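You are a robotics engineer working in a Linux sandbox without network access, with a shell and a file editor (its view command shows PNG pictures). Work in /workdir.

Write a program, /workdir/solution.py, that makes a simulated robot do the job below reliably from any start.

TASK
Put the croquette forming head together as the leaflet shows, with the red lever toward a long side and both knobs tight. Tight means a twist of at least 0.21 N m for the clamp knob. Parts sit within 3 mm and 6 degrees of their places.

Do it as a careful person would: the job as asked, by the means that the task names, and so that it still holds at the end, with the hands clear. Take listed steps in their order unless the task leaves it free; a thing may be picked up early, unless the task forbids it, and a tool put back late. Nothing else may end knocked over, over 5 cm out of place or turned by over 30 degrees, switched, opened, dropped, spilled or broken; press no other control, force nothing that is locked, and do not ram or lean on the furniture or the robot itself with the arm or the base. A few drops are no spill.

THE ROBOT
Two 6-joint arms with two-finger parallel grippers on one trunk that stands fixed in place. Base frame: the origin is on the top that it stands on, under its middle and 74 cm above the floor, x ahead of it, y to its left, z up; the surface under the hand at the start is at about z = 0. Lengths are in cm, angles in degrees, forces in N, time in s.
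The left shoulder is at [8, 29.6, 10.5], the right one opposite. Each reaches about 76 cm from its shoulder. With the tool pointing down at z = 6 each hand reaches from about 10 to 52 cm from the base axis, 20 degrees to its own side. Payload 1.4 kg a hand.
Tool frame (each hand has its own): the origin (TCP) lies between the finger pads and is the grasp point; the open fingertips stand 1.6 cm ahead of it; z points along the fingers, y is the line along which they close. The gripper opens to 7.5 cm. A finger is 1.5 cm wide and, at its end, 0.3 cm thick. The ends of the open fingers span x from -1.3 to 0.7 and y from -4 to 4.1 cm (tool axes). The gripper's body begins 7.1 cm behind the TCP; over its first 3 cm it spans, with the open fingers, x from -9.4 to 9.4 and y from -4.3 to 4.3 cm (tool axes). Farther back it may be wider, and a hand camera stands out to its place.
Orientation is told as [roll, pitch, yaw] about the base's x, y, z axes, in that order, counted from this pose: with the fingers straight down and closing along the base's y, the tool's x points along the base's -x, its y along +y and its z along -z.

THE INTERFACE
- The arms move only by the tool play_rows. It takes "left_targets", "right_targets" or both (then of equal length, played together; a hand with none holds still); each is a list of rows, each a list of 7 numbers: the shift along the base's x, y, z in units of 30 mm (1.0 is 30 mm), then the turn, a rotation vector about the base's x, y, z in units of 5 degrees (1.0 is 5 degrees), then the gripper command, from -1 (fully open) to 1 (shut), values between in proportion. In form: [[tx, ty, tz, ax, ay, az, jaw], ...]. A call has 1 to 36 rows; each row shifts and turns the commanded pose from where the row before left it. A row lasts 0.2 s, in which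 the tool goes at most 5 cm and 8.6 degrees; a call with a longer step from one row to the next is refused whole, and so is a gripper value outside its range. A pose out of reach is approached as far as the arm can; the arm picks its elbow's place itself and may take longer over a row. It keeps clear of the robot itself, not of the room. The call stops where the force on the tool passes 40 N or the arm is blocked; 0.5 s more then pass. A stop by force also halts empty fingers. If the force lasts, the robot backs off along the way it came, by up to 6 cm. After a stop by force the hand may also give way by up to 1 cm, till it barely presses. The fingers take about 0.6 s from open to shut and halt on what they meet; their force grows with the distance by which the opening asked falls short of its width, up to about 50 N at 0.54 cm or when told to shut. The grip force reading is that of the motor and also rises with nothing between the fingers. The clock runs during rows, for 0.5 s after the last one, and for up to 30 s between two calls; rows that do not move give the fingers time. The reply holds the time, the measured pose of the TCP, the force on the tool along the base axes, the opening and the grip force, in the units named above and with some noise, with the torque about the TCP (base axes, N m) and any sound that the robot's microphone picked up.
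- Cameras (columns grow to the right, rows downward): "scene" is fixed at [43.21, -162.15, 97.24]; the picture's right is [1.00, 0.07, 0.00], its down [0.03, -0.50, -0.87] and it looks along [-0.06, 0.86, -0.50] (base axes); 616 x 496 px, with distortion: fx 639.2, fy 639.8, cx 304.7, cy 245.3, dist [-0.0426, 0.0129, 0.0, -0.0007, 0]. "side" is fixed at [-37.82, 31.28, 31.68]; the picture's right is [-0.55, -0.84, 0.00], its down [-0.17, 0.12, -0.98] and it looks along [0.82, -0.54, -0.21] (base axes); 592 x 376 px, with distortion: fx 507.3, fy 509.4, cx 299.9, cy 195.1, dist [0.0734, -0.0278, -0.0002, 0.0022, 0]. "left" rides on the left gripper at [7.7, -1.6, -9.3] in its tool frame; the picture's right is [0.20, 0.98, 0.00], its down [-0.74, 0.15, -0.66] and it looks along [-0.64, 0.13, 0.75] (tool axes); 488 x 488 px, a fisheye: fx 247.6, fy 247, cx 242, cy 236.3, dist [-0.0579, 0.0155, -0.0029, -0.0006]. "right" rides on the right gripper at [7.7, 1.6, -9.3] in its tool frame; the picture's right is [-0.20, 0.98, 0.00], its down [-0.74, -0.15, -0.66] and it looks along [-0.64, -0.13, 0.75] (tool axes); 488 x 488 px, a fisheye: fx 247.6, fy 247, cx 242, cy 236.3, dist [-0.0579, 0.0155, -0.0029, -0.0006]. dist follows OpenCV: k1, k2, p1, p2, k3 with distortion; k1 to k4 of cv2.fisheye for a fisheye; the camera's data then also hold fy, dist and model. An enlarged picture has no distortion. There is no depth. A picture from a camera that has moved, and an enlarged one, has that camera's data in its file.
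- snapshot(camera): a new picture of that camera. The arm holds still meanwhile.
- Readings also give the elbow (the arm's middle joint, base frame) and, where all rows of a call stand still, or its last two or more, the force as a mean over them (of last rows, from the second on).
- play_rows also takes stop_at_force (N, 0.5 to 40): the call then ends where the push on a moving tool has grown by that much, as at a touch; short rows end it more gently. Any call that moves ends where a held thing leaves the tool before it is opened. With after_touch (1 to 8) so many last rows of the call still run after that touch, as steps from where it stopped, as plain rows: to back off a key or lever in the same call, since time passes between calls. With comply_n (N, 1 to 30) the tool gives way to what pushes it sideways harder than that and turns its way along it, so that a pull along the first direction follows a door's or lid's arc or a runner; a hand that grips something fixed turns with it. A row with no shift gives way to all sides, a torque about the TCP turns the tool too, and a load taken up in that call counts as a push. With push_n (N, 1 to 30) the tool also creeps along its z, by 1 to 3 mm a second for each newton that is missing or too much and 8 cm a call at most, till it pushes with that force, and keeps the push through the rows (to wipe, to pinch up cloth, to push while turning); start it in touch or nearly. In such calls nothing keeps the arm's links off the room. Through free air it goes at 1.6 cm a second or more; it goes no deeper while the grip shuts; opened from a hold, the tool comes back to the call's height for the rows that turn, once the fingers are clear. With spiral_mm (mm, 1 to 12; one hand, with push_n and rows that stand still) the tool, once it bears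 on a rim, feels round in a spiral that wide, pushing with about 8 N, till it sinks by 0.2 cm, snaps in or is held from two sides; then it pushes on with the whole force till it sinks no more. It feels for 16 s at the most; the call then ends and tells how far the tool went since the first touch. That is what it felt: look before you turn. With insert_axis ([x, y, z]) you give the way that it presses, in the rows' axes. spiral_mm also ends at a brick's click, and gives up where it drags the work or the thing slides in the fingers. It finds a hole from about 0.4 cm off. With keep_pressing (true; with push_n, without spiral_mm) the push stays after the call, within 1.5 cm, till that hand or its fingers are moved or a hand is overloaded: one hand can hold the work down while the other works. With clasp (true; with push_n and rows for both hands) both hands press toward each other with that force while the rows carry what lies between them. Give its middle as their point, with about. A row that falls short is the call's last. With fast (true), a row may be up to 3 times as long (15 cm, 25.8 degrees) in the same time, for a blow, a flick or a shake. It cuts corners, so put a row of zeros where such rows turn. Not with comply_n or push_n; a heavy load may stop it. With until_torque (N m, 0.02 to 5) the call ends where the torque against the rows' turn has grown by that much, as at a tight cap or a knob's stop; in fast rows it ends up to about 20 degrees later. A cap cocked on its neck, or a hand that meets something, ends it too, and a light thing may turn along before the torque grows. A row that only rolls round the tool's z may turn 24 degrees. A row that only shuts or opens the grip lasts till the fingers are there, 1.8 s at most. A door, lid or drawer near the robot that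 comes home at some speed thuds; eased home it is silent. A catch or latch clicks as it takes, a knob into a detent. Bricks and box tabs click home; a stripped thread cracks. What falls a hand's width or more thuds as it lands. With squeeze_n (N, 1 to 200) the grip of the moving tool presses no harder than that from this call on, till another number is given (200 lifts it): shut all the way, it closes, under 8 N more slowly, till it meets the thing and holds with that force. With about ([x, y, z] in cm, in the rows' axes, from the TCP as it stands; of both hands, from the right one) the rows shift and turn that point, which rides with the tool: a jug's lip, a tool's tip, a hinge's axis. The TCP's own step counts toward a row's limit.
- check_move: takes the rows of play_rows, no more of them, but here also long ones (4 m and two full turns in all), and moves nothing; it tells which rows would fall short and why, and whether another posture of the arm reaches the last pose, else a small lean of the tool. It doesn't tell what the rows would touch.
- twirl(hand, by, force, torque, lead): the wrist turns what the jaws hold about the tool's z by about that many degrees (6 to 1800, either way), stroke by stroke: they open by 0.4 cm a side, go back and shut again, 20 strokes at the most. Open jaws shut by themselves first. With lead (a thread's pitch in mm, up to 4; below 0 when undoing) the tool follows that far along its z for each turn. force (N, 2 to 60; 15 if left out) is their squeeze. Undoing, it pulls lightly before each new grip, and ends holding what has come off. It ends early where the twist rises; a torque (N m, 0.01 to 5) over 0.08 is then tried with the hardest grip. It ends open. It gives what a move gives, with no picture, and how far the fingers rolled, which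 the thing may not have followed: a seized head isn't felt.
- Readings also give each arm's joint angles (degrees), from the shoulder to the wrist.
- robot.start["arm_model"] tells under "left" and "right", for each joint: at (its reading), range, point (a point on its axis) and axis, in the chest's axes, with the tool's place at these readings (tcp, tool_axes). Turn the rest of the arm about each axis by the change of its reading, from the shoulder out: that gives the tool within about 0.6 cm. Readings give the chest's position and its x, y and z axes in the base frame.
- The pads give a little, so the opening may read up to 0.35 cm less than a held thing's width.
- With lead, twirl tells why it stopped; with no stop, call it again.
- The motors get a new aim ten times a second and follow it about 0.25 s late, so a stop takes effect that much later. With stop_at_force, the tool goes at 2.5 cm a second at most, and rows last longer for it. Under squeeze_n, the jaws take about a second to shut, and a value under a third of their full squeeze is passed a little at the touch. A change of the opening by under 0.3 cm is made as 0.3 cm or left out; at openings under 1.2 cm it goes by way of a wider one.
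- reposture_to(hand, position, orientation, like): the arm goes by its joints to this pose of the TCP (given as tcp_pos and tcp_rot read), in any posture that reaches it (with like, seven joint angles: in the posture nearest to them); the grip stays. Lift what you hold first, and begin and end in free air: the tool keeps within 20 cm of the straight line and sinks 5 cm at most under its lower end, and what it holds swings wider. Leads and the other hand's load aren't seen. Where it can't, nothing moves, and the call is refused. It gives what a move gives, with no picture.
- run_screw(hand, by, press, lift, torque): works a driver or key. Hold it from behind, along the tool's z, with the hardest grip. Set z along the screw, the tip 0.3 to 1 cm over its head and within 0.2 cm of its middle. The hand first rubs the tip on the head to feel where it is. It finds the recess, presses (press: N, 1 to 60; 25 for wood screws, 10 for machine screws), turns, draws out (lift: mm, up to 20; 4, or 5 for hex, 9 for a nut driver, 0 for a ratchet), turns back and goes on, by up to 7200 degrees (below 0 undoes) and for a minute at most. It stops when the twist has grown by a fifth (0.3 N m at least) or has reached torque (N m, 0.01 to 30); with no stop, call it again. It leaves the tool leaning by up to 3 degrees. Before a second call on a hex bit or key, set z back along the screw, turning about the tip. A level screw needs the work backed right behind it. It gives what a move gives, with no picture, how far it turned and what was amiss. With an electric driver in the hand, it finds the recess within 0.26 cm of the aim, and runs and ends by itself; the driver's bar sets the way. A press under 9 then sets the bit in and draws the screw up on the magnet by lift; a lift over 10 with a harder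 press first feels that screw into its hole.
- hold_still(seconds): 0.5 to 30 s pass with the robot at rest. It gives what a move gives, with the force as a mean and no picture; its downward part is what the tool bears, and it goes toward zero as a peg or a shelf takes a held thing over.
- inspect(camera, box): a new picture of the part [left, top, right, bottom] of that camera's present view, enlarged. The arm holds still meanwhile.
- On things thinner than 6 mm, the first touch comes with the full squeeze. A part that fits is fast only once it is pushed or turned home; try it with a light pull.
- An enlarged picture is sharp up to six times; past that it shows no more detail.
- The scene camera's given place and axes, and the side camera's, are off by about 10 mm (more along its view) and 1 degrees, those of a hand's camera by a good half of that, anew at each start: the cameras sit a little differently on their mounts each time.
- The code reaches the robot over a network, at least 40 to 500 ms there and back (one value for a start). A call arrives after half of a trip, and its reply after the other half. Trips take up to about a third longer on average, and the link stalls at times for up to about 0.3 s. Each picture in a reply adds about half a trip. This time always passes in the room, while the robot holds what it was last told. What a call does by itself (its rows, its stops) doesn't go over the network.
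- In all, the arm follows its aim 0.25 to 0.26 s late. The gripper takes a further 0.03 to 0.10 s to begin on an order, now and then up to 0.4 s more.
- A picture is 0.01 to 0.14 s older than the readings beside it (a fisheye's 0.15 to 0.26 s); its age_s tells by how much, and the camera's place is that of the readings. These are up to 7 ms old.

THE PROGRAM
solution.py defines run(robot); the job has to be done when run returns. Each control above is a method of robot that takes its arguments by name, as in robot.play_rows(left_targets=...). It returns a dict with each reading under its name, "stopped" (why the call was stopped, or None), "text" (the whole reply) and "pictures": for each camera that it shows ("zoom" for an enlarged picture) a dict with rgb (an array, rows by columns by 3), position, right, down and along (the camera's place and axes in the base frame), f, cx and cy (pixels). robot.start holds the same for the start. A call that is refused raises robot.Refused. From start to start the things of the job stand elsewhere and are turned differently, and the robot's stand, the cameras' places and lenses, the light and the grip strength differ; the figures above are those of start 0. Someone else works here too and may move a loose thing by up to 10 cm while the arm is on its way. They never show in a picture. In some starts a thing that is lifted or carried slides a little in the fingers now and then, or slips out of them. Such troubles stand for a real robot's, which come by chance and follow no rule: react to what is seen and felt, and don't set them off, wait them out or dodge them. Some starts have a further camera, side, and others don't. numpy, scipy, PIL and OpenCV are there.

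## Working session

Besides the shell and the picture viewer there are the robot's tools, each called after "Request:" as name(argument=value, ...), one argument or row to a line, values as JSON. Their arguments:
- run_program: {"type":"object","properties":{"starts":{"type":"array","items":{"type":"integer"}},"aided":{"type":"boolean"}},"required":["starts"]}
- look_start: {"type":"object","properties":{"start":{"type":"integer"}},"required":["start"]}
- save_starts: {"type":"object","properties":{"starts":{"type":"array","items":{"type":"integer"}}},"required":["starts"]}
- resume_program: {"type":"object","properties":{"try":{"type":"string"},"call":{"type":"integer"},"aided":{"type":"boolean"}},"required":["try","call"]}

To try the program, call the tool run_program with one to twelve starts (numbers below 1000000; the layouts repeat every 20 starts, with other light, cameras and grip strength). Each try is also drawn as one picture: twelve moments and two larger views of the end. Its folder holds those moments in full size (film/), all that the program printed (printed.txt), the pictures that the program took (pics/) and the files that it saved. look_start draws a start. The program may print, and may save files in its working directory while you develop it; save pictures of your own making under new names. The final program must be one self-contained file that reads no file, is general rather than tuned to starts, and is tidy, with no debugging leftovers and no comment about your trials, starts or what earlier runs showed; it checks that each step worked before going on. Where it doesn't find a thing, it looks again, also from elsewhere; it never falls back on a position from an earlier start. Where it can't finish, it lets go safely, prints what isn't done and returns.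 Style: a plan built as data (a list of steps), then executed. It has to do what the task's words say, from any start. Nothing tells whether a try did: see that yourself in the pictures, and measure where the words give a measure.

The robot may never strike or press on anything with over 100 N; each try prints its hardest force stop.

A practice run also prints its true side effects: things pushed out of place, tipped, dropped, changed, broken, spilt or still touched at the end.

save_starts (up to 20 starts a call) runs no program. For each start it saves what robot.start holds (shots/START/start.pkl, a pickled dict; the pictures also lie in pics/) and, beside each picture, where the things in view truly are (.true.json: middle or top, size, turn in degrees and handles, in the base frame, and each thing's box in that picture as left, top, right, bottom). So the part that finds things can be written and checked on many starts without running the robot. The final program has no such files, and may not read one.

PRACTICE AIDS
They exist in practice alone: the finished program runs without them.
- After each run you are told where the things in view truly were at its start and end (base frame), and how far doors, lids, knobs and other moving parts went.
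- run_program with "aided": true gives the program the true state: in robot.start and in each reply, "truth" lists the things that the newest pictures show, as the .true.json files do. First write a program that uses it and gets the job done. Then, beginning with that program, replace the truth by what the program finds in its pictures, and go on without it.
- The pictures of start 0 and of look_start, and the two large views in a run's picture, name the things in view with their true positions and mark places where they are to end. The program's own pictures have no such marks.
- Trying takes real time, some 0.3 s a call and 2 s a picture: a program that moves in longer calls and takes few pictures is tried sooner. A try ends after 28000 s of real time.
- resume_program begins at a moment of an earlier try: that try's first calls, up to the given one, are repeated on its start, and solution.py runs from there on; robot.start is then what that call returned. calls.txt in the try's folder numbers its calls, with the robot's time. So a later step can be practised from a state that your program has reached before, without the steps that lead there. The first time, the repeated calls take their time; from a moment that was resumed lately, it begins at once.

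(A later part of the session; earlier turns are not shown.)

```bash
cd /workdir && cat src/hand.py src/plan.py src/scout.py
```

```text
# ---------------------------------------------------------------- picking up and setting down

IN_HAND = np.array([0.15, 0.05, 0.15, 0.012, 0.025, 0.04])
BACK_OFF = pose(p=(0, 0, -2.5))
SIDESTEPS = [np.r_[polar(r, a), 0.7] for r in (0, 0.7, 1.4, 2.0) for a in range(0, 360, 30)]


def likely_holds(hold, point):
    """The hold once the fingers have centred the part's point: with its sides pressed flat to the pads, or not."""
    squaring = np.arcsin(hold[1, 2]) * unit(cross((0, 1, 0), hold[:3, 2]))
    return [pose(R, apply(hold, point) * (1, 0, 1) - R @ point) for R in (turn(squaring) @ hold[:3, :3], hold[:3, :3])]


class Hand:
    """The gripper with the part that it holds by a grip; hold is that part's pose in the tool's frame."""

    def __init__(self, arm, bench):
        self.arm, self.bench = arm, bench
        self.part, self.grip, self.hold, self.doubt, self.share = None, None, None, None, 0.0

    def reach(self, T, opening):
        self.arm.travel(self.arm.within_reach(T), self.bench.skyline(), opening)

    def carry(self, T):
        self.doubt = np.diag(IN_HAND ** 2)
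        self.arm.travel(self.arm.within_reach(T), self.bench.skyline(self.part), 0.0, apply(self.hold, self.part.shape.points[::3]))

    def has(self, grip):
        """Whether the fingers stand as far apart as they do in that grip."""
        return -0.5 < self.arm.opening() - grip.width < 0.3

    def sight_loose(self, part, span=1.0):
        """Look at a loose part from close by and note where it lies, unless it is hidden from there."""
        if screened(self.arm, self.bench.relief(part), self.arm.tool(), part) > 0.6:
            return
        view = self.arm.look_at(part.points())
        bodies, middle = about_middle(part.kind, part.T)
        fit = seek(view, bodies, middle, CALIBRATED, self.bench.bodies(part), span)
        if fit.share < 0.45:
            raise Trouble(f"the {part.kind} is not where it was")
        part.T = fit.X @ bodies[0][1]

    def look_at_held(self):
        return self.arm.look_at(apply(self.arm.tool() @ self.hold, self.part.shape.points), least=100)

    def slid_hold(self, view, others):
        """Of the ways in which the part can have slid or swung in the fingers, the one that the picture shows."""
        pad = pose(p=GRIP_POINT - (0, 0, 0.7))
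        swings = [pad @ pose(turn(np.radians([0, pitch, spin]))) @ inv(pad) @ self.hold
                  for pitch in range(-24, 25, 4) for spin in (range(-18, 19, 6) if self.part.kind == "jaw" else [0])]
        grid, eye = lattice((1.0, 0.125), None, (1.25, 0.125), None, None, None), inv(self.arm.mount)
        found = [(best_shift(view, [(self.part.shape, hold)], eye, grid, others, blur=4), hold) for hold in swings]
        (X, _), hold = max(found, key=lambda f: f[0][1])
        return self.arm.mount @ X @ hold

    def sight_held(self, view):
        """Note how the part sits in the hand."""
        part, eye, hold = self.part, inv(self.arm.mount), self.hold
        others = [(shape, inv(view.T) @ B) for shape, B in self.bench.bodies(part)]
        fit = fit_edges(view, [(part.shape, hold)], eye, self.doubt, others, reach=12)
        if fit.share < self.share - 0.08:
            slid = self.slid_hold(view, others)
            second = fit_edges(view, [(part.shape, slid)], eye, 2 * IN_HAND, others, reach=12)
            if second.share > fit.share + 0.05:
                fit, hold, self.doubt = second, slid, np.diag(IN_HAND ** 2)
        if fit.share < 0.4 or not self.has(self.grip):
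            raise Trouble(f"the {part.kind} is not in the hand as it should be")
        self.hold, self.share = self.arm.mount @ fit.X @ hold, fit.share
        self.doubt = np.linalg.inv(np.linalg.inv(self.doubt) + fit.info) + np.diag((IN_HAND / 4) ** 2)
        part.T = view.tool @ self.hold

    def close_on(self, grasp, wary):
        """Steer the open fingers onto the part by sight and shut them; when wary, check its neighbours first."""
        arm, part, grip = self.arm, grasp.part, grasp.grip
        self.reach(arm.above(part.T @ grasp.hand, 3.0) @ BACK_OFF, grip.width + PICK_GAP)
        if wary and self.bench.review([arm.look()]):
            raise Trouble("something has been moved")
        self.sight_loose(part, 2.0)
        for _ in range(4):
            arm.settle(arm.above(part.T @ grasp.hand, grip.rise), 0.6)
            self.sight_loose(part)
            if np.linalg.norm(gap(arm.above(part.T @ grasp.hand, grip.rise), arm.tool())[:3] * [1, 0.6, 0.4]) < 0.18:
                break
        tipped = PICK_GAP / 2 * abs(arm.tool()[2, 1])  # by this much the lower finger of a tipped hand rises as it shuts
        if arm.lower(raised(part.T @ grasp.hand, -tipped)) < 0.5 + tipped:
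            arm.grip(0.0)
        if arm.asked or not self.has(grip):
            self.bench.bad_grasps.append(part.T @ grasp.hand)
            arm.grip(grip.width + PICK_GAP)
            arm.lift(grip.rise + 1.0)
            raise Trouble(f"the fingers missed the {part.kind}")

    def lift_clear(self, rise):
        """Raise the held part over its neighbours; off the table it first draws away from them, so as not to catch on one."""
        arm, relief = self.arm, self.bench.relief(self.part)
        points = apply(arm.tool() @ self.hold, self.part.shape.points)
        if points[:, 2].min() < 1.0:
            both = np.vstack([points, apply(arm.tool(), hand_points(round(arm.opening(), 1)))])
            step = max(SIDESTEPS, key=lambda step: sum(relief.clearance(both + step, room) > 0 for room in (0.25, 0.75, 1.25)))
            if step[:2].any():
                arm.move(arm.within_reach(pose(p=step) @ arm.goal()), 0.4)
                points += step
        arm.lift(max(rise, 1.0 - relief.clearance(points, 1.0)))

    def pick(self, grasp, wary):
        arm, part = self.arm, grasp.part
        try:
            self.close_on(grasp, wary)
        except Trouble as trouble:
            if not isinstance(trouble, Unreachable):
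                self.bench.forget(part)
            raise
        holds = likely_holds(inv(arm.tool()) @ part.T, apply(grasp.hand, GRIP_POINT))
        self.part, self.grip, self.hold, self.doubt, self.share = part, grasp.grip, holds[0], np.diag(IN_HAND ** 2), 0.65
        self.lift_clear(grasp.grip.rise)
        arm.move(arm.within_reach(arm.goal() @ BACK_OFF))
        view = self.look_at_held()
        self.hold = max(holds, key=lambda hold: fit_edges(view, [(part.shape, hold)], inv(arm.mount), IN_HAND, reach=12).share)
        self.sight_held(view)

    def let_go(self):
        self.arm.grip(self.grip.width + RELEASE_GAP)
        self.part = None
        self.arm.lift(self.grip.rise + 0.5)

    def set_down(self, target):
        """Stand the held part on the table."""
        arm, part = self.arm, self.part
        self.carry(raised(target @ inv(self.hold), 2.0) @ BACK_OFF)
        with suppress(Trouble):
            self.sight_held(self.look_at_held())
        T = target @ inv(self.hold)
        arm.settle(raised(T, 1.0), 0.6)
        arm.touch_down(2.8)
        part.T = laid_flat(part.kind, target)
        self.let_go()

    def free(self):
        """Get the hand empty: put aside what it holds, or note that the part has slipped out."""
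        arm, part = self.arm, self.part
        if part is None:
            return
        arm.grip(0.0, squeeze_n=200)
        if arm.opening() < 0.4:
            self.part = None
            self.bench.forget(part)
            return
        self.lift_clear(0.5)
        relief, opening = self.bench.relief(part), self.grip.width + RELEASE_GAP
        for fallen in (False, True)[:1 + (part.kind in FALLEN)]:
            spots = [T @ flat(0, 0, twin) for T in free_spots(arm, self.bench, part, fallen) for twin in self.grip.twins]
            costs = [awkwardness(arm, relief, T @ inv(self.hold), opening, 2.0) for T in spots]
            if np.isfinite(costs).any():
                return self.set_down(spots[int(np.argmin(costs))])
        raise Trouble(f"there is no room to put the {part.kind} down")


# ---------------------------------------------------------------- the plan

# seats: where the part may end (plate frame); onto: the parts that guide it; depth: how far it goes down on them;
# bias: how far to one side it starts, to keep off its neighbours.
Fitting = namedtuple("Fitting", "name kind seats onto depth bias", defaults=[(0, 0, 0)])
Screwing = namedtuple("Screwing", "name seat")
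JAW_BIASES = [(0, 0, 0)] + [(0.03, 0.06, 0)] * 4 + [(0.07, 0.015, 0)]
JAW_LEVEL = PLATE_TOP + JAW_TOP
BRIDGE_LEVEL = PLATE_TOP + SLEEVE_TOP
KNOB_LEVEL = BRIDGE_LEVEL + BRIDGE_TOP
THREAD_LEVEL = KNOB_LEVEL + 0.78
NOZZLE_LEVEL = KNOB_LEVEL - SPIGOT
STUDS = (("first", -STUD_X), ("second", STUD_X))
PLAN = [
    *(Fitting(f"jaw {k + 1} on its pin", "jaw", [flat(0, 0, 60 * k, PLATE_TOP)], "plate", JAW_TOP, bias)
      for k, bias in enumerate(JAW_BIASES)),
    Fitting("drive ring over the pegs", "ring", [flat(0, 0, yaw, JAW_LEVEL) for yaw in (0, 180)], "jaw", 1.6),
    *(Fitting(f"{which} sleeve on its stud", "sleeve", [flat(x, 0, 0, PLATE_TOP)], "plate", STUD_TOP - PLATE_TOP) for which, x in STUDS),
    Fitting("bridge on the studs", "bridge", [flat(0, 0, 0, BRIDGE_LEVEL)], "plate", STUD_TOP - BRIDGE_LEVEL),
    *(step for which, x in STUDS for step in (
        Fitting(f"{which} knob on its stud", "knob", [flat(x, 0, 0, THREAD_LEVEL)], "plate", STUD_TOP - THREAD_LEVEL),
        Screwing(f"{which} knob screwed tight", flat(x, 0, 0, KNOB_LEVEL)))),
    Fitting("nozzle in the bridge", "nozzle", [flat(0, 0, 0, NOZZLE_LEVEL)], "bridge", SPIGOT),
    Fitting("filling tube in the nozzle", "tube", [flat(0, 0, 0, NOZZLE_LEVEL + NOZZLE_TOP - SHANK)], "nozzle", SHANK),
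]


# ---------------------------------------------------------------- getting to know the table

# Stations are (azimuth, radius, height, lean) about the arm's base; plate looks are (lean, sideways lean, spin).
FINGER_LOOKS = [(6.0, (15, 24, 13, -20)), (4.0, (-20, 24, 13, -15))]
NEAR_LOOKS = [(-20, 24, 13, -15), (15, 24, 13, -15), (48, 24, 13, -15), (74, 24, 13, -15),
              (68, 36, 12, 0), (42, 36, 12, 0), (15, 36, 12, 0), (-15, 36, 12, 0)]
FAR_LOOKS = [(-28, 45, 12, 10), (-8, 51, 12, 20), (8, 54, 13, 25), (22, 50, 13, 20), (46, 46, 12, 10), (70, 45, 12, 10)]
PLATE_LOOKS = [(0, 0, 0), (30, 0, 0), (10, 20, -90), (10, 20, -50), (10, -20, 90), (10, -20, 50), (-15, 0, 0), (15, 0, 20)]
LOOKING_OPENING = 0.6
# The support that a part needs from the pictures while there are more to take, and once there are none.
CERTAIN, LIKELY = 0.54, 0.43


class Scout:
    """Looks over the table with the empty hand and keeps the map up to date."""

    def __init__(self, arm, bench):
        self.arm, self.bench, self.rounds = arm, bench, 0

    def go(self, T, opening=LOOKING_OPENING):
        self.arm.travel(self.arm.within_reach(T), self.bench.skyline(), opening)

    def looks(self, stations):
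        """Pictures from those stations that can be reached; each new round of looking shifts them a little."""
        views, shift = [], (0, 6, -6)[self.rounds % 3]
        for azimuth, radius, height, lean in stations:
            with suppress(Unreachable, Halted):
                self.go(self.arm.station(azimuth + shift, radius, height, lean, spin=3 * shift))
                views.append(self.arm.look())
        return views

    def sight_fingers(self):
        """Where the fingers are as seen from their camera."""
        arm, fits, given = self.arm, [], inv(self.arm.given_mount)
        for opening, station in FINGER_LOOKS:
            self.go(arm.station(*station), opening)
            view = arm.look((124, 170, 364, 410))
            view.hidden, bodies = [], [(finger_outline(view.opening), np.eye(4))]
            start, _ = best_shift(view, bodies, given, lattice((1.2, 0.15), (1.2, 0.15), (1.2, 0.3), None, None, None), blur=4)
            fits.append(fit_edges(view, bodies, start, [0.6, 0.6, 0.6, 0.01, 0.01, 0.01], reach=14, prior=given))
        return [fit for fit in fits if fit.share > 0.55]

    def calibrate(self, views, fingers, plate):
        """Look at the plate from many sides to learn the arm's errors; gives the plate's pose."""
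        arm, bodies, views = self.arm, [(SHAPES["plate"], np.eye(4))], list(views)
        azimuth, _ = arm.polar(plate[:3, 3])
        for lean, side, spin in PLATE_LOOKS:
            aimed = pose(about_z(azimuth) @ turn([np.radians(side), 0, 0]), plate[:3, 3]) @ tool_pose((0, 0, 2), 0, lean)
            with suppress(Unreachable, Halted):
                self.go(aimed @ pose(about_z(-spin), (0, 0, -10.5)))
                views.append(arm.look_at(apply(plate, SHAPES["plate"].points)))
        for span in (2.4, 0.6):
            sightings, grid = [], lattice((span, 0.3), (span, 0.3), None, None, None, (span / 25, 0.03))
            for view in views:
                X, _ = best_shift(view, bodies, inv(arm.place_camera(view).T) @ plate, grid, blur=4)
                fit = fit_edges(view, bodies, fit_edges(view, bodies, X, UNCALIBRATED, reach=16).X, UNCALIBRATED, reach=6)
                if fit.share > 0.48 and fit.count >= 500:
                    sightings.append((view.joints, fit))
            if len(sightings) < 4:
                raise Trouble("the base plate could not be measured")
            plate = arm.calibrate(sightings, fingers, plate)
        return plate

    def survey(self):
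        """Calibrate the arm and draw the first map."""
        arm, bench = self.arm, self.bench
        try:
            fingers = self.sight_fingers()
            views = self.looks(NEAR_LOOKS)
            plate = spot_plate(views)
            if plate is None:
                raise Trouble("the base plate was not found")
            bench.add("plate", self.calibrate(views, fingers, plate))
            views = [arm.place_camera(view) for view in views]
            bench.fixtures.append((SHAPES["leaflet"], find_leaflet(views, arm.chain.base)))
            bench.detect(views + self.looks(FAR_LOOKS), LIKELY, fallen_too=False)
        finally:
            self.rounds += 1

    def search(self, point):
        """Look the table over around a point, and farther off for as long as parts are missing."""
        arm, bench = self.arm, self.bench
        azimuth, radius = arm.polar(point)
        radius = np.clip(radius, 20, 52)
        lean = np.interp(radius, (20, 36, 52), (-15, 0, 25))
        near = [(azimuth + np.degrees(side / radius), min(radius + out, 54), 11, lean) for side, out in ((0, 4), (9, -3), (-9, -3))]
        self.rounds += 1
        seen = []
        for stations in (near, NEAR_LOOKS[:4], NEAR_LOOKS[4:], FAR_LOOKS):
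            views = self.looks(stations)
            bench.review(views)
            seen += views
            bench.detect(seen, LIKELY if stations is FAR_LOOKS else CERTAIN, fallen_too=True)
            if not bench.missing():
                return

    def find_plate_again(self):
        """Look for the plate around its last place, and farther off if it is not there."""
        bench = self.bench
        azimuth, radius = self.arm.polar(bench.plate.middle())
        for stations in ([(azimuth + side, radius - 2, 13, 5) for side in (-10, 10)], NEAR_LOOKS):
            T = spot_plate(self.looks(stations), [bench.plate.T], [(p.shape, p.seat) for p in bench.fitted()])
            if T is not None:
                bench.put_plate(min((T, T @ flat(0, 0, 180)), key=lambda U: abs(wrap(yaw_of(U) - yaw_of(bench.plate.T)))))
                return
        raise Trouble("the base plate was not found")
```

```bash
cd /workdir && cat src/grasp.py src/bench.py src/debug.py
```

```text
# ---------------------------------------------------------------- choosing grasps

# ways: where the fingertips go and how the hand is turned (part frame); twins: turns that leave the part alike;
# rise: how far above its grasp the hand is clear of the part; leans: how the fingers may lean against the part's axis;
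# safe_lean: beyond it the fingers tend to ride off the part.
LEANS = (0, 7, 14, 20, 26, 32, 38, 42, 45, 47, 49, 51, -12, -24)
Grip = namedtuple("Grip", "ways width twins rise leans safe_lean", defaults=[LEANS, 90])
ALL_ROUND = range(0, 360, 5)
GRIPS = {
    "jaw": Grip([((PEG[0], PEG[1], 1.6), yaw) for yaw in range(0, 360, 15)], 1.2, [0], 2.3),
    "ring": Grip([((*polar(3.47, a), 0.03), a + side) for a in range(-45, 226, 15) for side in (90, -90)], 4.2, [0], 1.6, safe_lean=20),
    "bridge": Grip([((0, 0, 0.12), 0)], 5.5, [0, 180], 1.8),
    "sleeve": Grip([((0, 0, 1.7), 0)], 1.8, ALL_ROUND, 2.4),
    "knob": Grip([((0, 0, 0.6), 0), ((0, 0, 1.15), 0)], 2.9, ALL_ROUND, 2.2),
    "nozzle": Grip([((0, 0, 1.8), 0)], 4.0, ALL_ROUND, 2.5),
    "tube": Grip([((0, 0, 3.3), 0)], 2.4, ALL_ROUND, 2.1),
}
# Good for moving a part nearer, but not firm enough for fitting it.
SPARE_GRIPS = {"ring": [Grip([((0, -LEVER, 1.0), yaw) for yaw in range(0, 360, 15)], 1.8, [0], 3.2)]}
# For parts that have fallen over; a hand that leans by RIGHTING_LEAN against one clears the table before and after.
RIGHTING_LEAN = -44
SIDE_LEANS = (-90, 90, -70, 70, -60, 57, 54, RIGHTING_LEAN, -42, -39, -36)
SIDE_GRIPS = {kind: Grip([((0, 0, z), 180)], GRIPS[kind].width, range(0, 360, 15), 3.0, SIDE_LEANS)
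              for kind, z in (("sleeve", 2.3), ("nozzle", 2.3), ("tube", 3.2))}
GRIP_POINT = np.array([-0.1, 0.0, FINGER_TIP])
STEEPEST_FITTING = 26
PICK_GAP, RELEASE_GAP = 1.7, 0.8
BAD_GRASP = np.array([0.2, 0.2, 0.2, 0.8])
ROLLS = (0, 14, -14, 22, -22)
EASY_GRASP, DETOUR_COST = 3.0, 1.5
Grasp = namedtuple("Grasp", "cost part grip hand target")
NO_GRASP = Grasp(np.inf, None, None, None, None)


def hand_on(way, lean):
    """The tool's pose in the part's frame."""
    point, yaw = way
    slope = np.sin(np.radians(lean))
    return tool_pose(np.add(point, (*polar(0.5 * slope, yaw), 0.45 * abs(slope))), yaw, lean) @ pose(p=-GRIP_POINT)


def awkwardness(arm, relief, T, opening, rise, sway=0.0):
    """A cost for having the hand at T and up to rise above it; infinite where it cannot be."""
    top = T if arm.margin(T) <= 1.5 else arm.above(T, rise, sway)
    margin = min(arm.margin(T), arm.margin(top))
    if margin <= 1.5:
        return np.inf
    points = hand_points(round(opening, 1))
    points = apply(T, points) + (0.15 - 0.09 * (np.linalg.norm(points, axis=1) - 3.5).clip(0))[:, None] * UP
    if relief.clearance(points, 0.25) < 0:
        return np.inf
    tight = sum(cost for room, cost in ((0.5, 1.0), (1.0, 0.5), (1.75, 0.25)) if relief.clearance(points, room) < 0)
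    strain = 0.08 * max(0, 12 - margin) + 0.15 * max(arm.stretch(T), arm.stretch(top) - 4)
    return tight + strain + 0.3 * arm.joints(T)[5] ** 2 + 3 * abs(T[2, 1])


def screened(arm, relief, T, part):
    """The share of the part that other things hide from the camera when the hand is at T."""
    points = part.shape.points
    P = np.linspace(apply(part.T, points[::len(points) // 16]), apply(T, arm.mount[:3, 3]), 25)[1:].reshape(-1, 3)
    return (P[:, 2] < relief.under(P, 0.0)).reshape(24, -1).any(0).mean()


def crowding(bench, part, T):
    """A cost for how near the part, if put at T, would come to those that still lie about."""
    here = apply(T, part.shape.points[::10])[:, None, :2]
    gaps = [np.linalg.norm(here - p.points()[::10, :2], axis=2).min() for p in bench.parts if p.seat is None and p is not part]
    return sum(np.interp(room, (1.0, 2.5, 5.0), (6.0, 1.0, 0.0)) for room in gaps)


def pick_cost(arm, bench, relief, part, grip, T):
    if any(np.allclose(T, bad, rtol=0, atol=BAD_GRASP) for bad in bench.bad_grasps):
        return np.inf
    cost = awkwardness(arm, relief, T, grip.width + PICK_GAP, grip.rise, 0.5)
    return cost + 4 * screened(arm, relief, raised(T, grip.rise), part) ** 2 if cost < np.inf else cost


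def rolled(hand, roll):
    """The hand tipped sideways about its fingertips."""
    tips = pose(p=apply(hand, GRIP_POINT))
    return tips @ pose(turn(np.radians(roll) * unit(cross(hand[:3, 1], UP)))) @ inv(tips) @ hand


def best_grasp(arm, bench, parts, grip, targets, rise, steepest=90, roll=0):
    """The easiest way to take one of the parts to one of the target poses."""
    best, reliefs = NO_GRASP, [bench.relief(part) for part in parts]
    there = reliefs[0] if len(parts) == 1 else bench.relief()
    crowded = np.array([crowding(bench, parts[0], T) for T in targets], float)
    for lean, way in product(grip.leans, grip.ways):
        slant = 0.03 * abs(abs(lean) - 90 * has_fallen(parts[0].T)) + 5 * (abs(lean) > grip.safe_lean)
        if slant >= best.cost or abs(lean) > steepest:
            continue
        turned = [flat(0, 0, twin) @ hand_on(way, lean) for twin in grip.twins]
        cost, part, G = min(((slant + pick_cost(arm, bench, relief, part, grip, part.T @ rolled(G, roll)), part, G)
                             for part, relief in zip(parts, reliefs) for G in turned), key=lambda pick: pick[0])
        for (target, extra), put in product(zip(targets, crowded - crowded.min(initial=np.inf)), turned):
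            if cost + extra < best.cost:
                total = cost + extra + awkwardness(arm, there, target @ put, grip.width + RELEASE_GAP, rise)
                if total < best.cost:
                    best = Grasp(total, part, grip, rolled(G, roll), target @ put @ inv(G))
    return best


def nearer_grasp(arm, bench, parts):
    """A way to move one of the parts to a free spot; the hand tips sideways only if it must."""
    best, kind = NO_GRASP, parts[0].kind
    for roll, grip, part in product(ROLLS, [GRIPS[kind], *SPARE_GRIPS.get(kind, [])], parts):
        if best.cost > EASY_GRASP:
            grasp = best_grasp(arm, bench, [part], grip, free_spots(arm, bench, part), grip.rise, roll=roll)
            best = min(best, grasp, key=lambda g: g.cost)
    return best


def righting_grasp(arm, bench, part):
    """A way to stand a fallen part up, or else to lay it where that can be done."""
    grip, relief, lying = SIDE_GRIPS[part.kind], bench.relief(part), free_spots(arm, bench, part, fallen=True)
    hand = hand_on(grip.ways[0], RIGHTING_LEAN)
    handy = [T for T in lying if awkwardness(arm, relief, T @ hand, grip.width + PICK_GAP, grip.rise) < 1.0]
    for spots, most in ((free_spots(arm, bench, part), 2 * EASY_GRASP), (handy, np.inf), (lying, np.inf)):
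        grasp = best_grasp(arm, bench, [part], grip, spots, grip.rise)
        if grasp.cost < most:
            break
    return grasp


def choose_grasp(arm, bench, parts, targets, rise):
    """The grasp to go on with, and whether it takes a part to a target or only to a better place."""
    standing = [part for part in parts if not has_fallen(part.T)]
    if not standing:
        return righting_grasp(arm, bench, parts[0]), False
    direct = best_grasp(arm, bench, standing, GRIPS[parts[0].kind], targets, rise, STEEPEST_FITTING)
    detour = nearer_grasp(arm, bench, standing) if direct.cost > EASY_GRASP else NO_GRASP
    return (detour, False) if detour.cost + DETOUR_COST < direct.cost else (direct, True)


def free_spots(arm, bench, part, fallen=False):
    """Poses on empty table, amid the places where parts have lain and within easy reach."""
    relief, spots = bench.relief(part), []
    known = cv2.convexHull(np.vstack(bench.used).astype(np.float32))
    headings = (0, 110, 180, 250) if fallen else range(0, PERIODS.get(part.kind, 45), 45)
    for radius, azimuth, heading in product((28, 34, 40), range(-20, 80, 8), headings):
        x, y = arm.chain.base[:2] + polar(radius, azimuth)
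        T = resting(part.kind, x, y, heading + fallen * azimuth, fallen)
        if cv2.pointPolygonTest(known, (x, y), True) > 3 and relief.under(apply(T, part.shape.points[::6]), 2.5).max() < 0.05:
            spots.append(T)
    return spots


STROKE_STEP, KNOB_OPENING = 10, 4.6


def best_stroke(arm, bench, knob):
    """Poses of the hand about the knob's foot, in clockwise order, for the longest stroke that the arm can make."""
    foot, relief, best = pose(p=knob.T[:3, 3]), bench.relief(knob), []
    azimuth, _ = arm.polar(knob.middle())
    for lean in (0, 7, 14, 20, 26, 32):
        hands = [hand_on(((0, 0, 0.7), azimuth + a), lean) for a in range(90, -91, -STROKE_STEP)]
        runs = groupby(hands, lambda hand: np.isfinite(awkwardness(arm, relief, raised(foot @ hand, -0.8), KNOB_OPENING, 1.5)))
        longest = max((list(run) for possible, run in runs if possible), key=len, default=[])
        if len(longest) > len(best) + 2:
            best = longest
    if len(best) < 5:
        raise Trouble("the hand cannot turn the knob")
    return best


# ---------------------------------------------------------------- the map of the table

COUNTS = {"plate": 1, "ring": 1, "bridge": 1, "jaw": 6, "nozzle": 1, "knob": 2, "tube": 1, "sleeve": 2}
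TALLEST_PART = 4.5
Evidence = namedtuple("Evidence", "weight share T")


class Part:
    """A thing on the table; once it is fitted, seat is its place in the plate's frame."""

    def __init__(self, kind, T):
        self.kind, self.shape, self.T, self.seat = kind, SHAPES[kind], T, None

    def middle(self):
        return apply(self.T, middle_of(self.kind))

    def points(self):
        return apply(self.T, self.shape.points)


def is_free(relief, kind, T):
    """Whether next to nothing else stands where the part would."""
    inner = middle_of(kind) + 0.8 * (SHAPES[kind].points[::8] - middle_of(kind))
    return np.mean(relief.under(apply(T, inner), 0.0) > 0.1) < 0.1


def same_place(kind, A, B):
    near = np.linalg.norm(apply(A, middle_of(kind)) - apply(B, middle_of(kind))) < 0.8 and A[:3, 2] @ B[:3, 2] > 0.98
    return near and (kind not in PERIODS or abs(wrap(yaw_of(A) - yaw_of(B), PERIODS[kind])) < 10)


class Bench:
    """What stands where; used holds points at which there is known to be table."""

    def __init__(self, base):
        self.fixtures, self.parts = [(stands_shape(base), np.eye(4))], []
        self.used, self.bad_grasps = [], []

    @property
    def plate(self):
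        return self.of("plate")[0]

    def of(self, kind):
        return [p for p in self.parts if p.kind == kind]

    def loose(self, kind):
        return [p for p in self.of(kind) if p.seat is None]

    def fitted(self):
        return [p for p in self.parts if p.seat is not None and p.kind != "plate"]

    def missing(self):
        return [kind for kind, count in COUNTS.items() if len(self.of(kind)) < count]

    def bodies(self, *without):
        return self.fixtures + [(p.shape, p.T) for p in self.parts if p not in without]

    def relief(self, *without):
        return Relief(self.bodies(*without))

    def skyline(self, carried=None):
        """What the hand has to pass over: the known things, and any part that could stand anywhere."""
        return Relief(self.bodies(carried)[1:], TALLEST_PART if self.parts else STUD_TOP - 1.5)

    def add(self, kind, T):
        part = Part(kind, T)
        part.seat = np.eye(4) if kind == "plate" else None
        self.parts.append(part)
        self.used.append(part.points()[::10, :2])
        return part

    def forget(self, part):
        self.parts = [p for p in self.parts if p is not part]

    def put_plate(self, T):
        for part in self.parts:
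            if part.seat is not None:
                part.T = laid_flat("plate", T) @ part.seat

    def sight_assembly(self, view, without=None):
        """The plate's frame as the picture shows it, going by the plate and all that is fitted to it."""
        fixed = [self.plate] + [p for p in self.fitted() if p is not without]
        fit = seek(view, [(p.shape, p.seat) for p in fixed], self.plate.T, CALIBRATED, self.bodies(*fixed))
        if fit.share < 0.4:
            raise Trouble("the base plate is not where it was")
        self.put_plate(fit.X)
        return fit.X

    def sight_guides(self, view, kind):
        """The plate's frame, going in the end only by the parts of one kind, which are to guide the next."""
        frame, eye = self.sight_assembly(view), inv(view.T)
        guides = [p for p in self.of(kind) if p.seat is not None]
        others = [(p.shape, eye @ (p.T if p.seat is None else frame @ p.seat)) for p in self.parts if p not in guides]
        spread = [0.1, 0.1, 0.02, 0.001, 0.001, 0.01]
        return view.T @ fit_edges(view, [(p.shape, p.seat) for p in guides], eye @ frame, spread, others, reach=8).X

    def evidence(self, views, kind, T, *without):
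        """How much the pictures show of the place T, how well they agree that such a part is there, and its pose."""
        votes, bodies, enough = [], self.bodies(*without), min(450, 0.3 * len(SHAPES[kind].points))
        for view in views:
            distance = np.linalg.norm(apply(T, middle_of(kind)) - view.T[:3, 3])
            if distance < 42:
                fit = fit_part(view, kind, T, others=bodies, reach=max(6, 200 / distance))
                votes.append((min(1.0, (25 / distance) ** 2) * min(1.0, fit.count / enough) ** 2, fit))
        weight = sum(w for w, _ in votes)
        if weight == 0:
            return Evidence(0.0, 0.0, T)
        best = max(votes, key=lambda v: v[0] * v[1].share)[1]
        return Evidence(weight, sum(w * fit.share for w, fit in votes) / weight, laid_flat(kind, best.X))

    def review(self, views):
        """Strike those loose parts off the map that the pictures show to be gone; tells whether there were any."""
        looked = [(p, self.evidence(views, p.kind, p.T, p)) for p in self.parts if p.seat is None]
        gone = [part for part, seen in looked if seen.weight > 0.7 and seen.share < 0.33]
        for part in gone:
            self.forget(part)
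        return bool(gone)

    def detect(self, views, least, fallen_too):
        """Add those of the missing parts that the pictures show with at least so much support."""
        guesses = {kind: [] for kind in self.missing()}
        for overhead in map(Overhead, views if guesses else []):
            for kind in guesses:
                guesses[kind] += overhead.matches(kind, COUNTS[kind] + 4)
                if fallen_too and kind in FALLEN:
                    guesses[kind] += overhead.matches(kind, 10, fallen=True)
        for kind in guesses:
            relief, candidates = self.relief(), []
            for _, T in sorted(guesses[kind], key=lambda m: -m[0]):
                if is_free(relief, kind, T) and not any(same_place(kind, T, U) for _, U in candidates):
                    seen = self.evidence(views, kind, T)
                    candidates.append((seen.share * seen.weight / (seen.weight + 0.2), seen.T))
            for support, T in sorted(candidates, key=lambda c: -c[0]):
                if support > least and kind in self.missing() and is_free(self.relief(), kind, T):
                    self.add(kind, T)


# ================= development layer (not part of the final program)
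import pickle as _pk, time as _time, traceback as _tb, os as _os
np.set_printoptions(precision=2, suppress=True, linewidth=220)
_LOG = open('log.txt', 'w'); _T0 = _time.time(); _VIEWS = []; _FITS = []; _DEG = np.array([1, 1, 1, 57.3, 57.3, 57.3]); _ST = {'n': 0, 'job': None, 'truth': []}
def note(*a):
    print('%4d %4.0f' % (_ST['n'], _time.time() - _T0), *a, file=_LOG, flush=True)
class _Robot:
    def __init__(s, r): s.r = r; s.start = r.start; s.Refused = r.Refused; s.calls = []; s.C = read_pose(r.start, 'right'); s.chain = Chain(r.start, 'right') if 'arm_model' in r.start else Chain(_pk.load(open(RESUME, 'rb'))['start'], 'right')
    def __getattr__(s, n):
        def f(**k):
            r = getattr(s.r, n)(**k); _ST['n'] += 1
            for row in k.get('right_targets', ()):
                s.C = pose(turn(np.radians(5 * np.array(row[3:6]))) @ s.C[:3, :3], s.C[:3, 3] + 3 * np.array(row[:3]))
            if r.get('stopped') or 'out of reach' in r.get('text', ''): s.C = read_pose(r, 'right')
            r['cmd'] = np.degrees(s.chain.inverse(s.C))
            s.calls.append((n, {a: b for a, b in k.items() if 'targets' not in a}, {a: b for a, b in r.items() if a not in ('pictures', 'text')}))
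            odd = [l for l in r.get('text', '').split('\n') if l.strip() and not l.startswith(('t:', 'left_', 'right_', 'chest', 'right joints allow', 'left joints allow'))]
            if odd and n not in ('inspect', 'snapshot'): note('TEXT', [l[:400] for l in odd])
            if _ST['n'] >= STOP_AT: raise KeyError('stop')
            if r.get('stopped'): note('STOPPED', r['stopped'][:90], r.get('right_tcp_pos'), 'w', r.get('right_grip_width'))
            if np.linalg.norm(r.get('right_force', 0)) > 15: note('FORCE', r['right_force'])
            return r
        return f
_look = Arm.look
def _look2(s, box=None):
    v = _look(s, box); v.id = len(_VIEWS)
    _VIEWS.append({k: x for k, x in v.__dict__.items() if k not in ('rgb', 'image', 'field', 'hidden')} | {'n': _ST['n'], 'mount': s.mount}); return v
Arm.look = _look2
_NAME = {id(s): k for k, s in SHAPES.items()}
_fit_edges = fit_edges
def fit_edges(view, bodies, X, spread, others=(), reach=10, prior=None):
    f = _fit_edges(view, bodies, X, spread, others, reach, prior)
    if _ST.get('rec') and hasattr(view, 'id'):
        nm = lambda B: [(_NAME.get(id(s)), b) for s, b in B if id(s) in _NAME]
        _FITS.append((view.id, nm(bodies), f.X, nm(others), f.share, X if prior is None else prior, spread))
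        note('   fit v%d %s share %.2f n %d' % (view.id, _NAME.get(id(bodies[0][0])), f.share, f.count), gap(X if prior is None else prior, f.X) * _DEG)
    return f
def _wrap(cls, name, after=None, before=None):
    old = getattr(cls, name)
    def f(s, *a, **k):
        if before: before(s, *a, **k)
        r = old(s, *a, **k)
        if after: after(s, r, *a, **k)
        return r
    setattr(cls, name, f)
def _base(A, B): return np.r_[B[:3, 3] - A[:3, 3], np.degrees(turn_of(B[:3, :3] @ A[:3, :3].T))]
_F = lambda arm: np.array(arm.reply.get('right_force'))
def _quiet(cls, name):
    old = getattr(cls, name)
    def f(*a, **k):
        was = _ST.get('rec'); _ST['rec'] = False
        try: return old(*a, **k)
        finally: _ST['rec'] = was
    setattr(cls, name, f)
for _c, _n in ((Bench, 'detect'), (Bench, 'review'), (Scout, 'survey'), (Scout, 'find_plate_again')): _quiet(_c, _n)
_wrap(Arm, 'settle', lambda s, r, T, *a: note('   settle', _base(T, s.tool()), _F(s), 'q', np.degrees(s.chain.inverse(s.read())).round(), 'cmd-q', (s.reply['cmd'] - np.degrees(s.chain.inverse(s.read()))).round(1)))
_wrap(Arm, 'calibrate', lambda s, r, S, F, P: note('calibrate', len(S), len(F), np.degrees(s.offsets), gap(s.given_mount, s.mount) * _DEG, 'rms', np.array([gap(s.chain.forward(q + s.offsets) @ s.mount, r @ inv(f.X)) for q, f in S]).std(0) * _DEG))
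_wrap(Arm, 'lower', lambda s, r, T: note('   lower', _base(T, s.tool()), _F(s)))
_wrap(Arm, 'touch_down', lambda s, r, m: note('   touched', s.tool()[:3, 3], s.goal()[:3, 3], _F(s)))
_wrap(Hand, 'pick', lambda s, r, g, w: note('  picked w %.2f' % s.arm.opening(), 'hold vs plan', gap(inv(g.hand), s.hold) * _DEG), lambda s, g, w: note('  pick', g.part.kind, 'cost %.1f' % g.cost, 'az/r', np.array(s.arm.polar(g.part.middle())), 'q', np.degrees(s.arm.joints(g.part.T @ g.hand)).round(), 'lean %.0f' % tilt_of(g.hand)))
_wrap(Hand, 'slid_hold', lambda s, r, *a: note('  SLID?', gap(s.hold, r) * _DEG))
_wrap(Hand, 'set_down', None, lambda s, T: note('  SETDOWN', s.part.kind, T[:2, 3]))
_wrap(Fitter, 'level', lambda s, r, T: note('  level', gap(T, s.arm.tool() @ s.hand.hold) * _DEG, _F(s.arm)))
_wrap(Fitter, 'insert', None, lambda s, T: note('  insert'))
_wrap(Fitter, 'check_seat', None, lambda s, *a: note('  check'))
_wrap(Screwer, 'sight_knob', lambda s, r, *a: note('  KNOB height %.2f' % r, 'plate', s.bench.plate.T[:2, 3], round(yaw_of(s.bench.plate.T), 1)))
_wrap(Screwer, 'run_down', lambda s, r, *a: note('  RUN %.2f' % r, 'w', s.arm.opening()))
_wrap(Screwer, 'tighten', lambda s, r, f, st, idle: note('  TIGHTEN', r, 'idle %.2f' % idle, np.array([c[2]['right_ft_torque'][2] for c in _ST['robot'].calls[_ST['t0']:]])), lambda s, *a: _ST.update(t0=len(_ST['robot'].calls)))
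_wrap(Bench, 'forget', None, lambda s, p: note('  FORGET', p.kind, p.middle()))
_wrap(Bench, 'add', lambda s, p, *a: note('  part', p.kind, p.middle()[:2], round(yaw_of(p.T))))
_wrap(Scout, 'search', lambda s, r, p: note('SEARCHED', s.bench.missing()), lambda s, p: note('SEARCH', p))
_wrap(Scout, 'survey', lambda s, r: note('SURVEYED', s.bench.missing()))
_wrap(Scout, 'find_plate_again', lambda s, r: note('REPLATE', gap(_ST['pl'], s.bench.plate.T) * _DEG), lambda s: _ST.update(pl=s.bench.plate.T))
def _stock(job, step, troubled):
    if job.bench.parts and not troubled: _save(job, PLAN.index(step))
    note('STEP', PLAN.index(step), step.name, 'AGAIN' * troubled)
_wrap(Job, 'take_stock', None, _stock)
_misalignment = misalignment
def misalignment(kind, miss):
    r = _misalignment(kind, miss); note('  MISS %.3f' % r, miss * _DEG); return r
_print = print
def print(*a, **k):
    if 'file' not in k: note('TROUBLE', *a)
    _print(*a, **k)
def _save(job, k):
    a, b = job.arm, job.bench
    _pk.dump(dict(offsets=a.offsets, mount=a.mount, given=a.given_mount, aim=a.aim, asked=a.asked, parts=[(p.kind, p.T, p.seat) for p in b.parts], done={n: b.parts.index(p) for n, p in job.done.items() if p in b.parts}, leaflet=b.fixtures[1][1], used=b.used, n=_ST['n'], start={k: x for k, x in _ST['start'].items() if k != 'pictures'} | {'pictures': {'right': _ST['start']['pictures']['right']}}), open('state%d.pkl' % k, 'wb'))
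def _restore(robot, fn):
    d = _pk.load(open(fn, 'rb')); robot.start = _ST['start'] = d['start']; job = Job(robot); a, b = job.arm, job.bench
    a.offsets, a.mount, a.aim, a.asked = d['offsets'], d['mount'], d['aim'], d['asked']
    for kind, T, seat in d['parts']: b.add(kind, T).seat = seat
    job.done = {n: b.parts[i] for n, i in d['done'].items()}
    b.fixtures.append((SHAPES['leaflet'], d['leaflet'])); b.used = d['used']; _ST['n'] = d['n']
    a.reply = robot.hold_still(seconds=0.5)
    return job
RESUME = None; SKIP = (); STOP_AT = 10**9
_run = run
def run(robot):
    robot = _ST['robot'] = _Robot(robot); _ST['start'] = robot.start; _ST['rec'] = True
    PLAN[:] = [s for k, s in enumerate(PLAN) if k not in SKIP]
    try:
        if RESUME:
            job = _restore(robot, RESUME); job.work(); job.withdraw(); print([s.name for s in job.pending()])
        else: _run(robot)
    except Exception as e:
        note('FAILED', repr(e), _tb.format_exc()[-900:]); print('FAILED', repr(e))
    print('calls', _ST['n'], 'time', round(_time.time() - _T0), 'cpu', round(_time.process_time()), 'MB', __import__('resource').getrusage(0).ru_maxrss // 1000)
    _pk.dump((_VIEWS, _FITS, robot.calls), open('dbg.pkl', 'wb'))
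```

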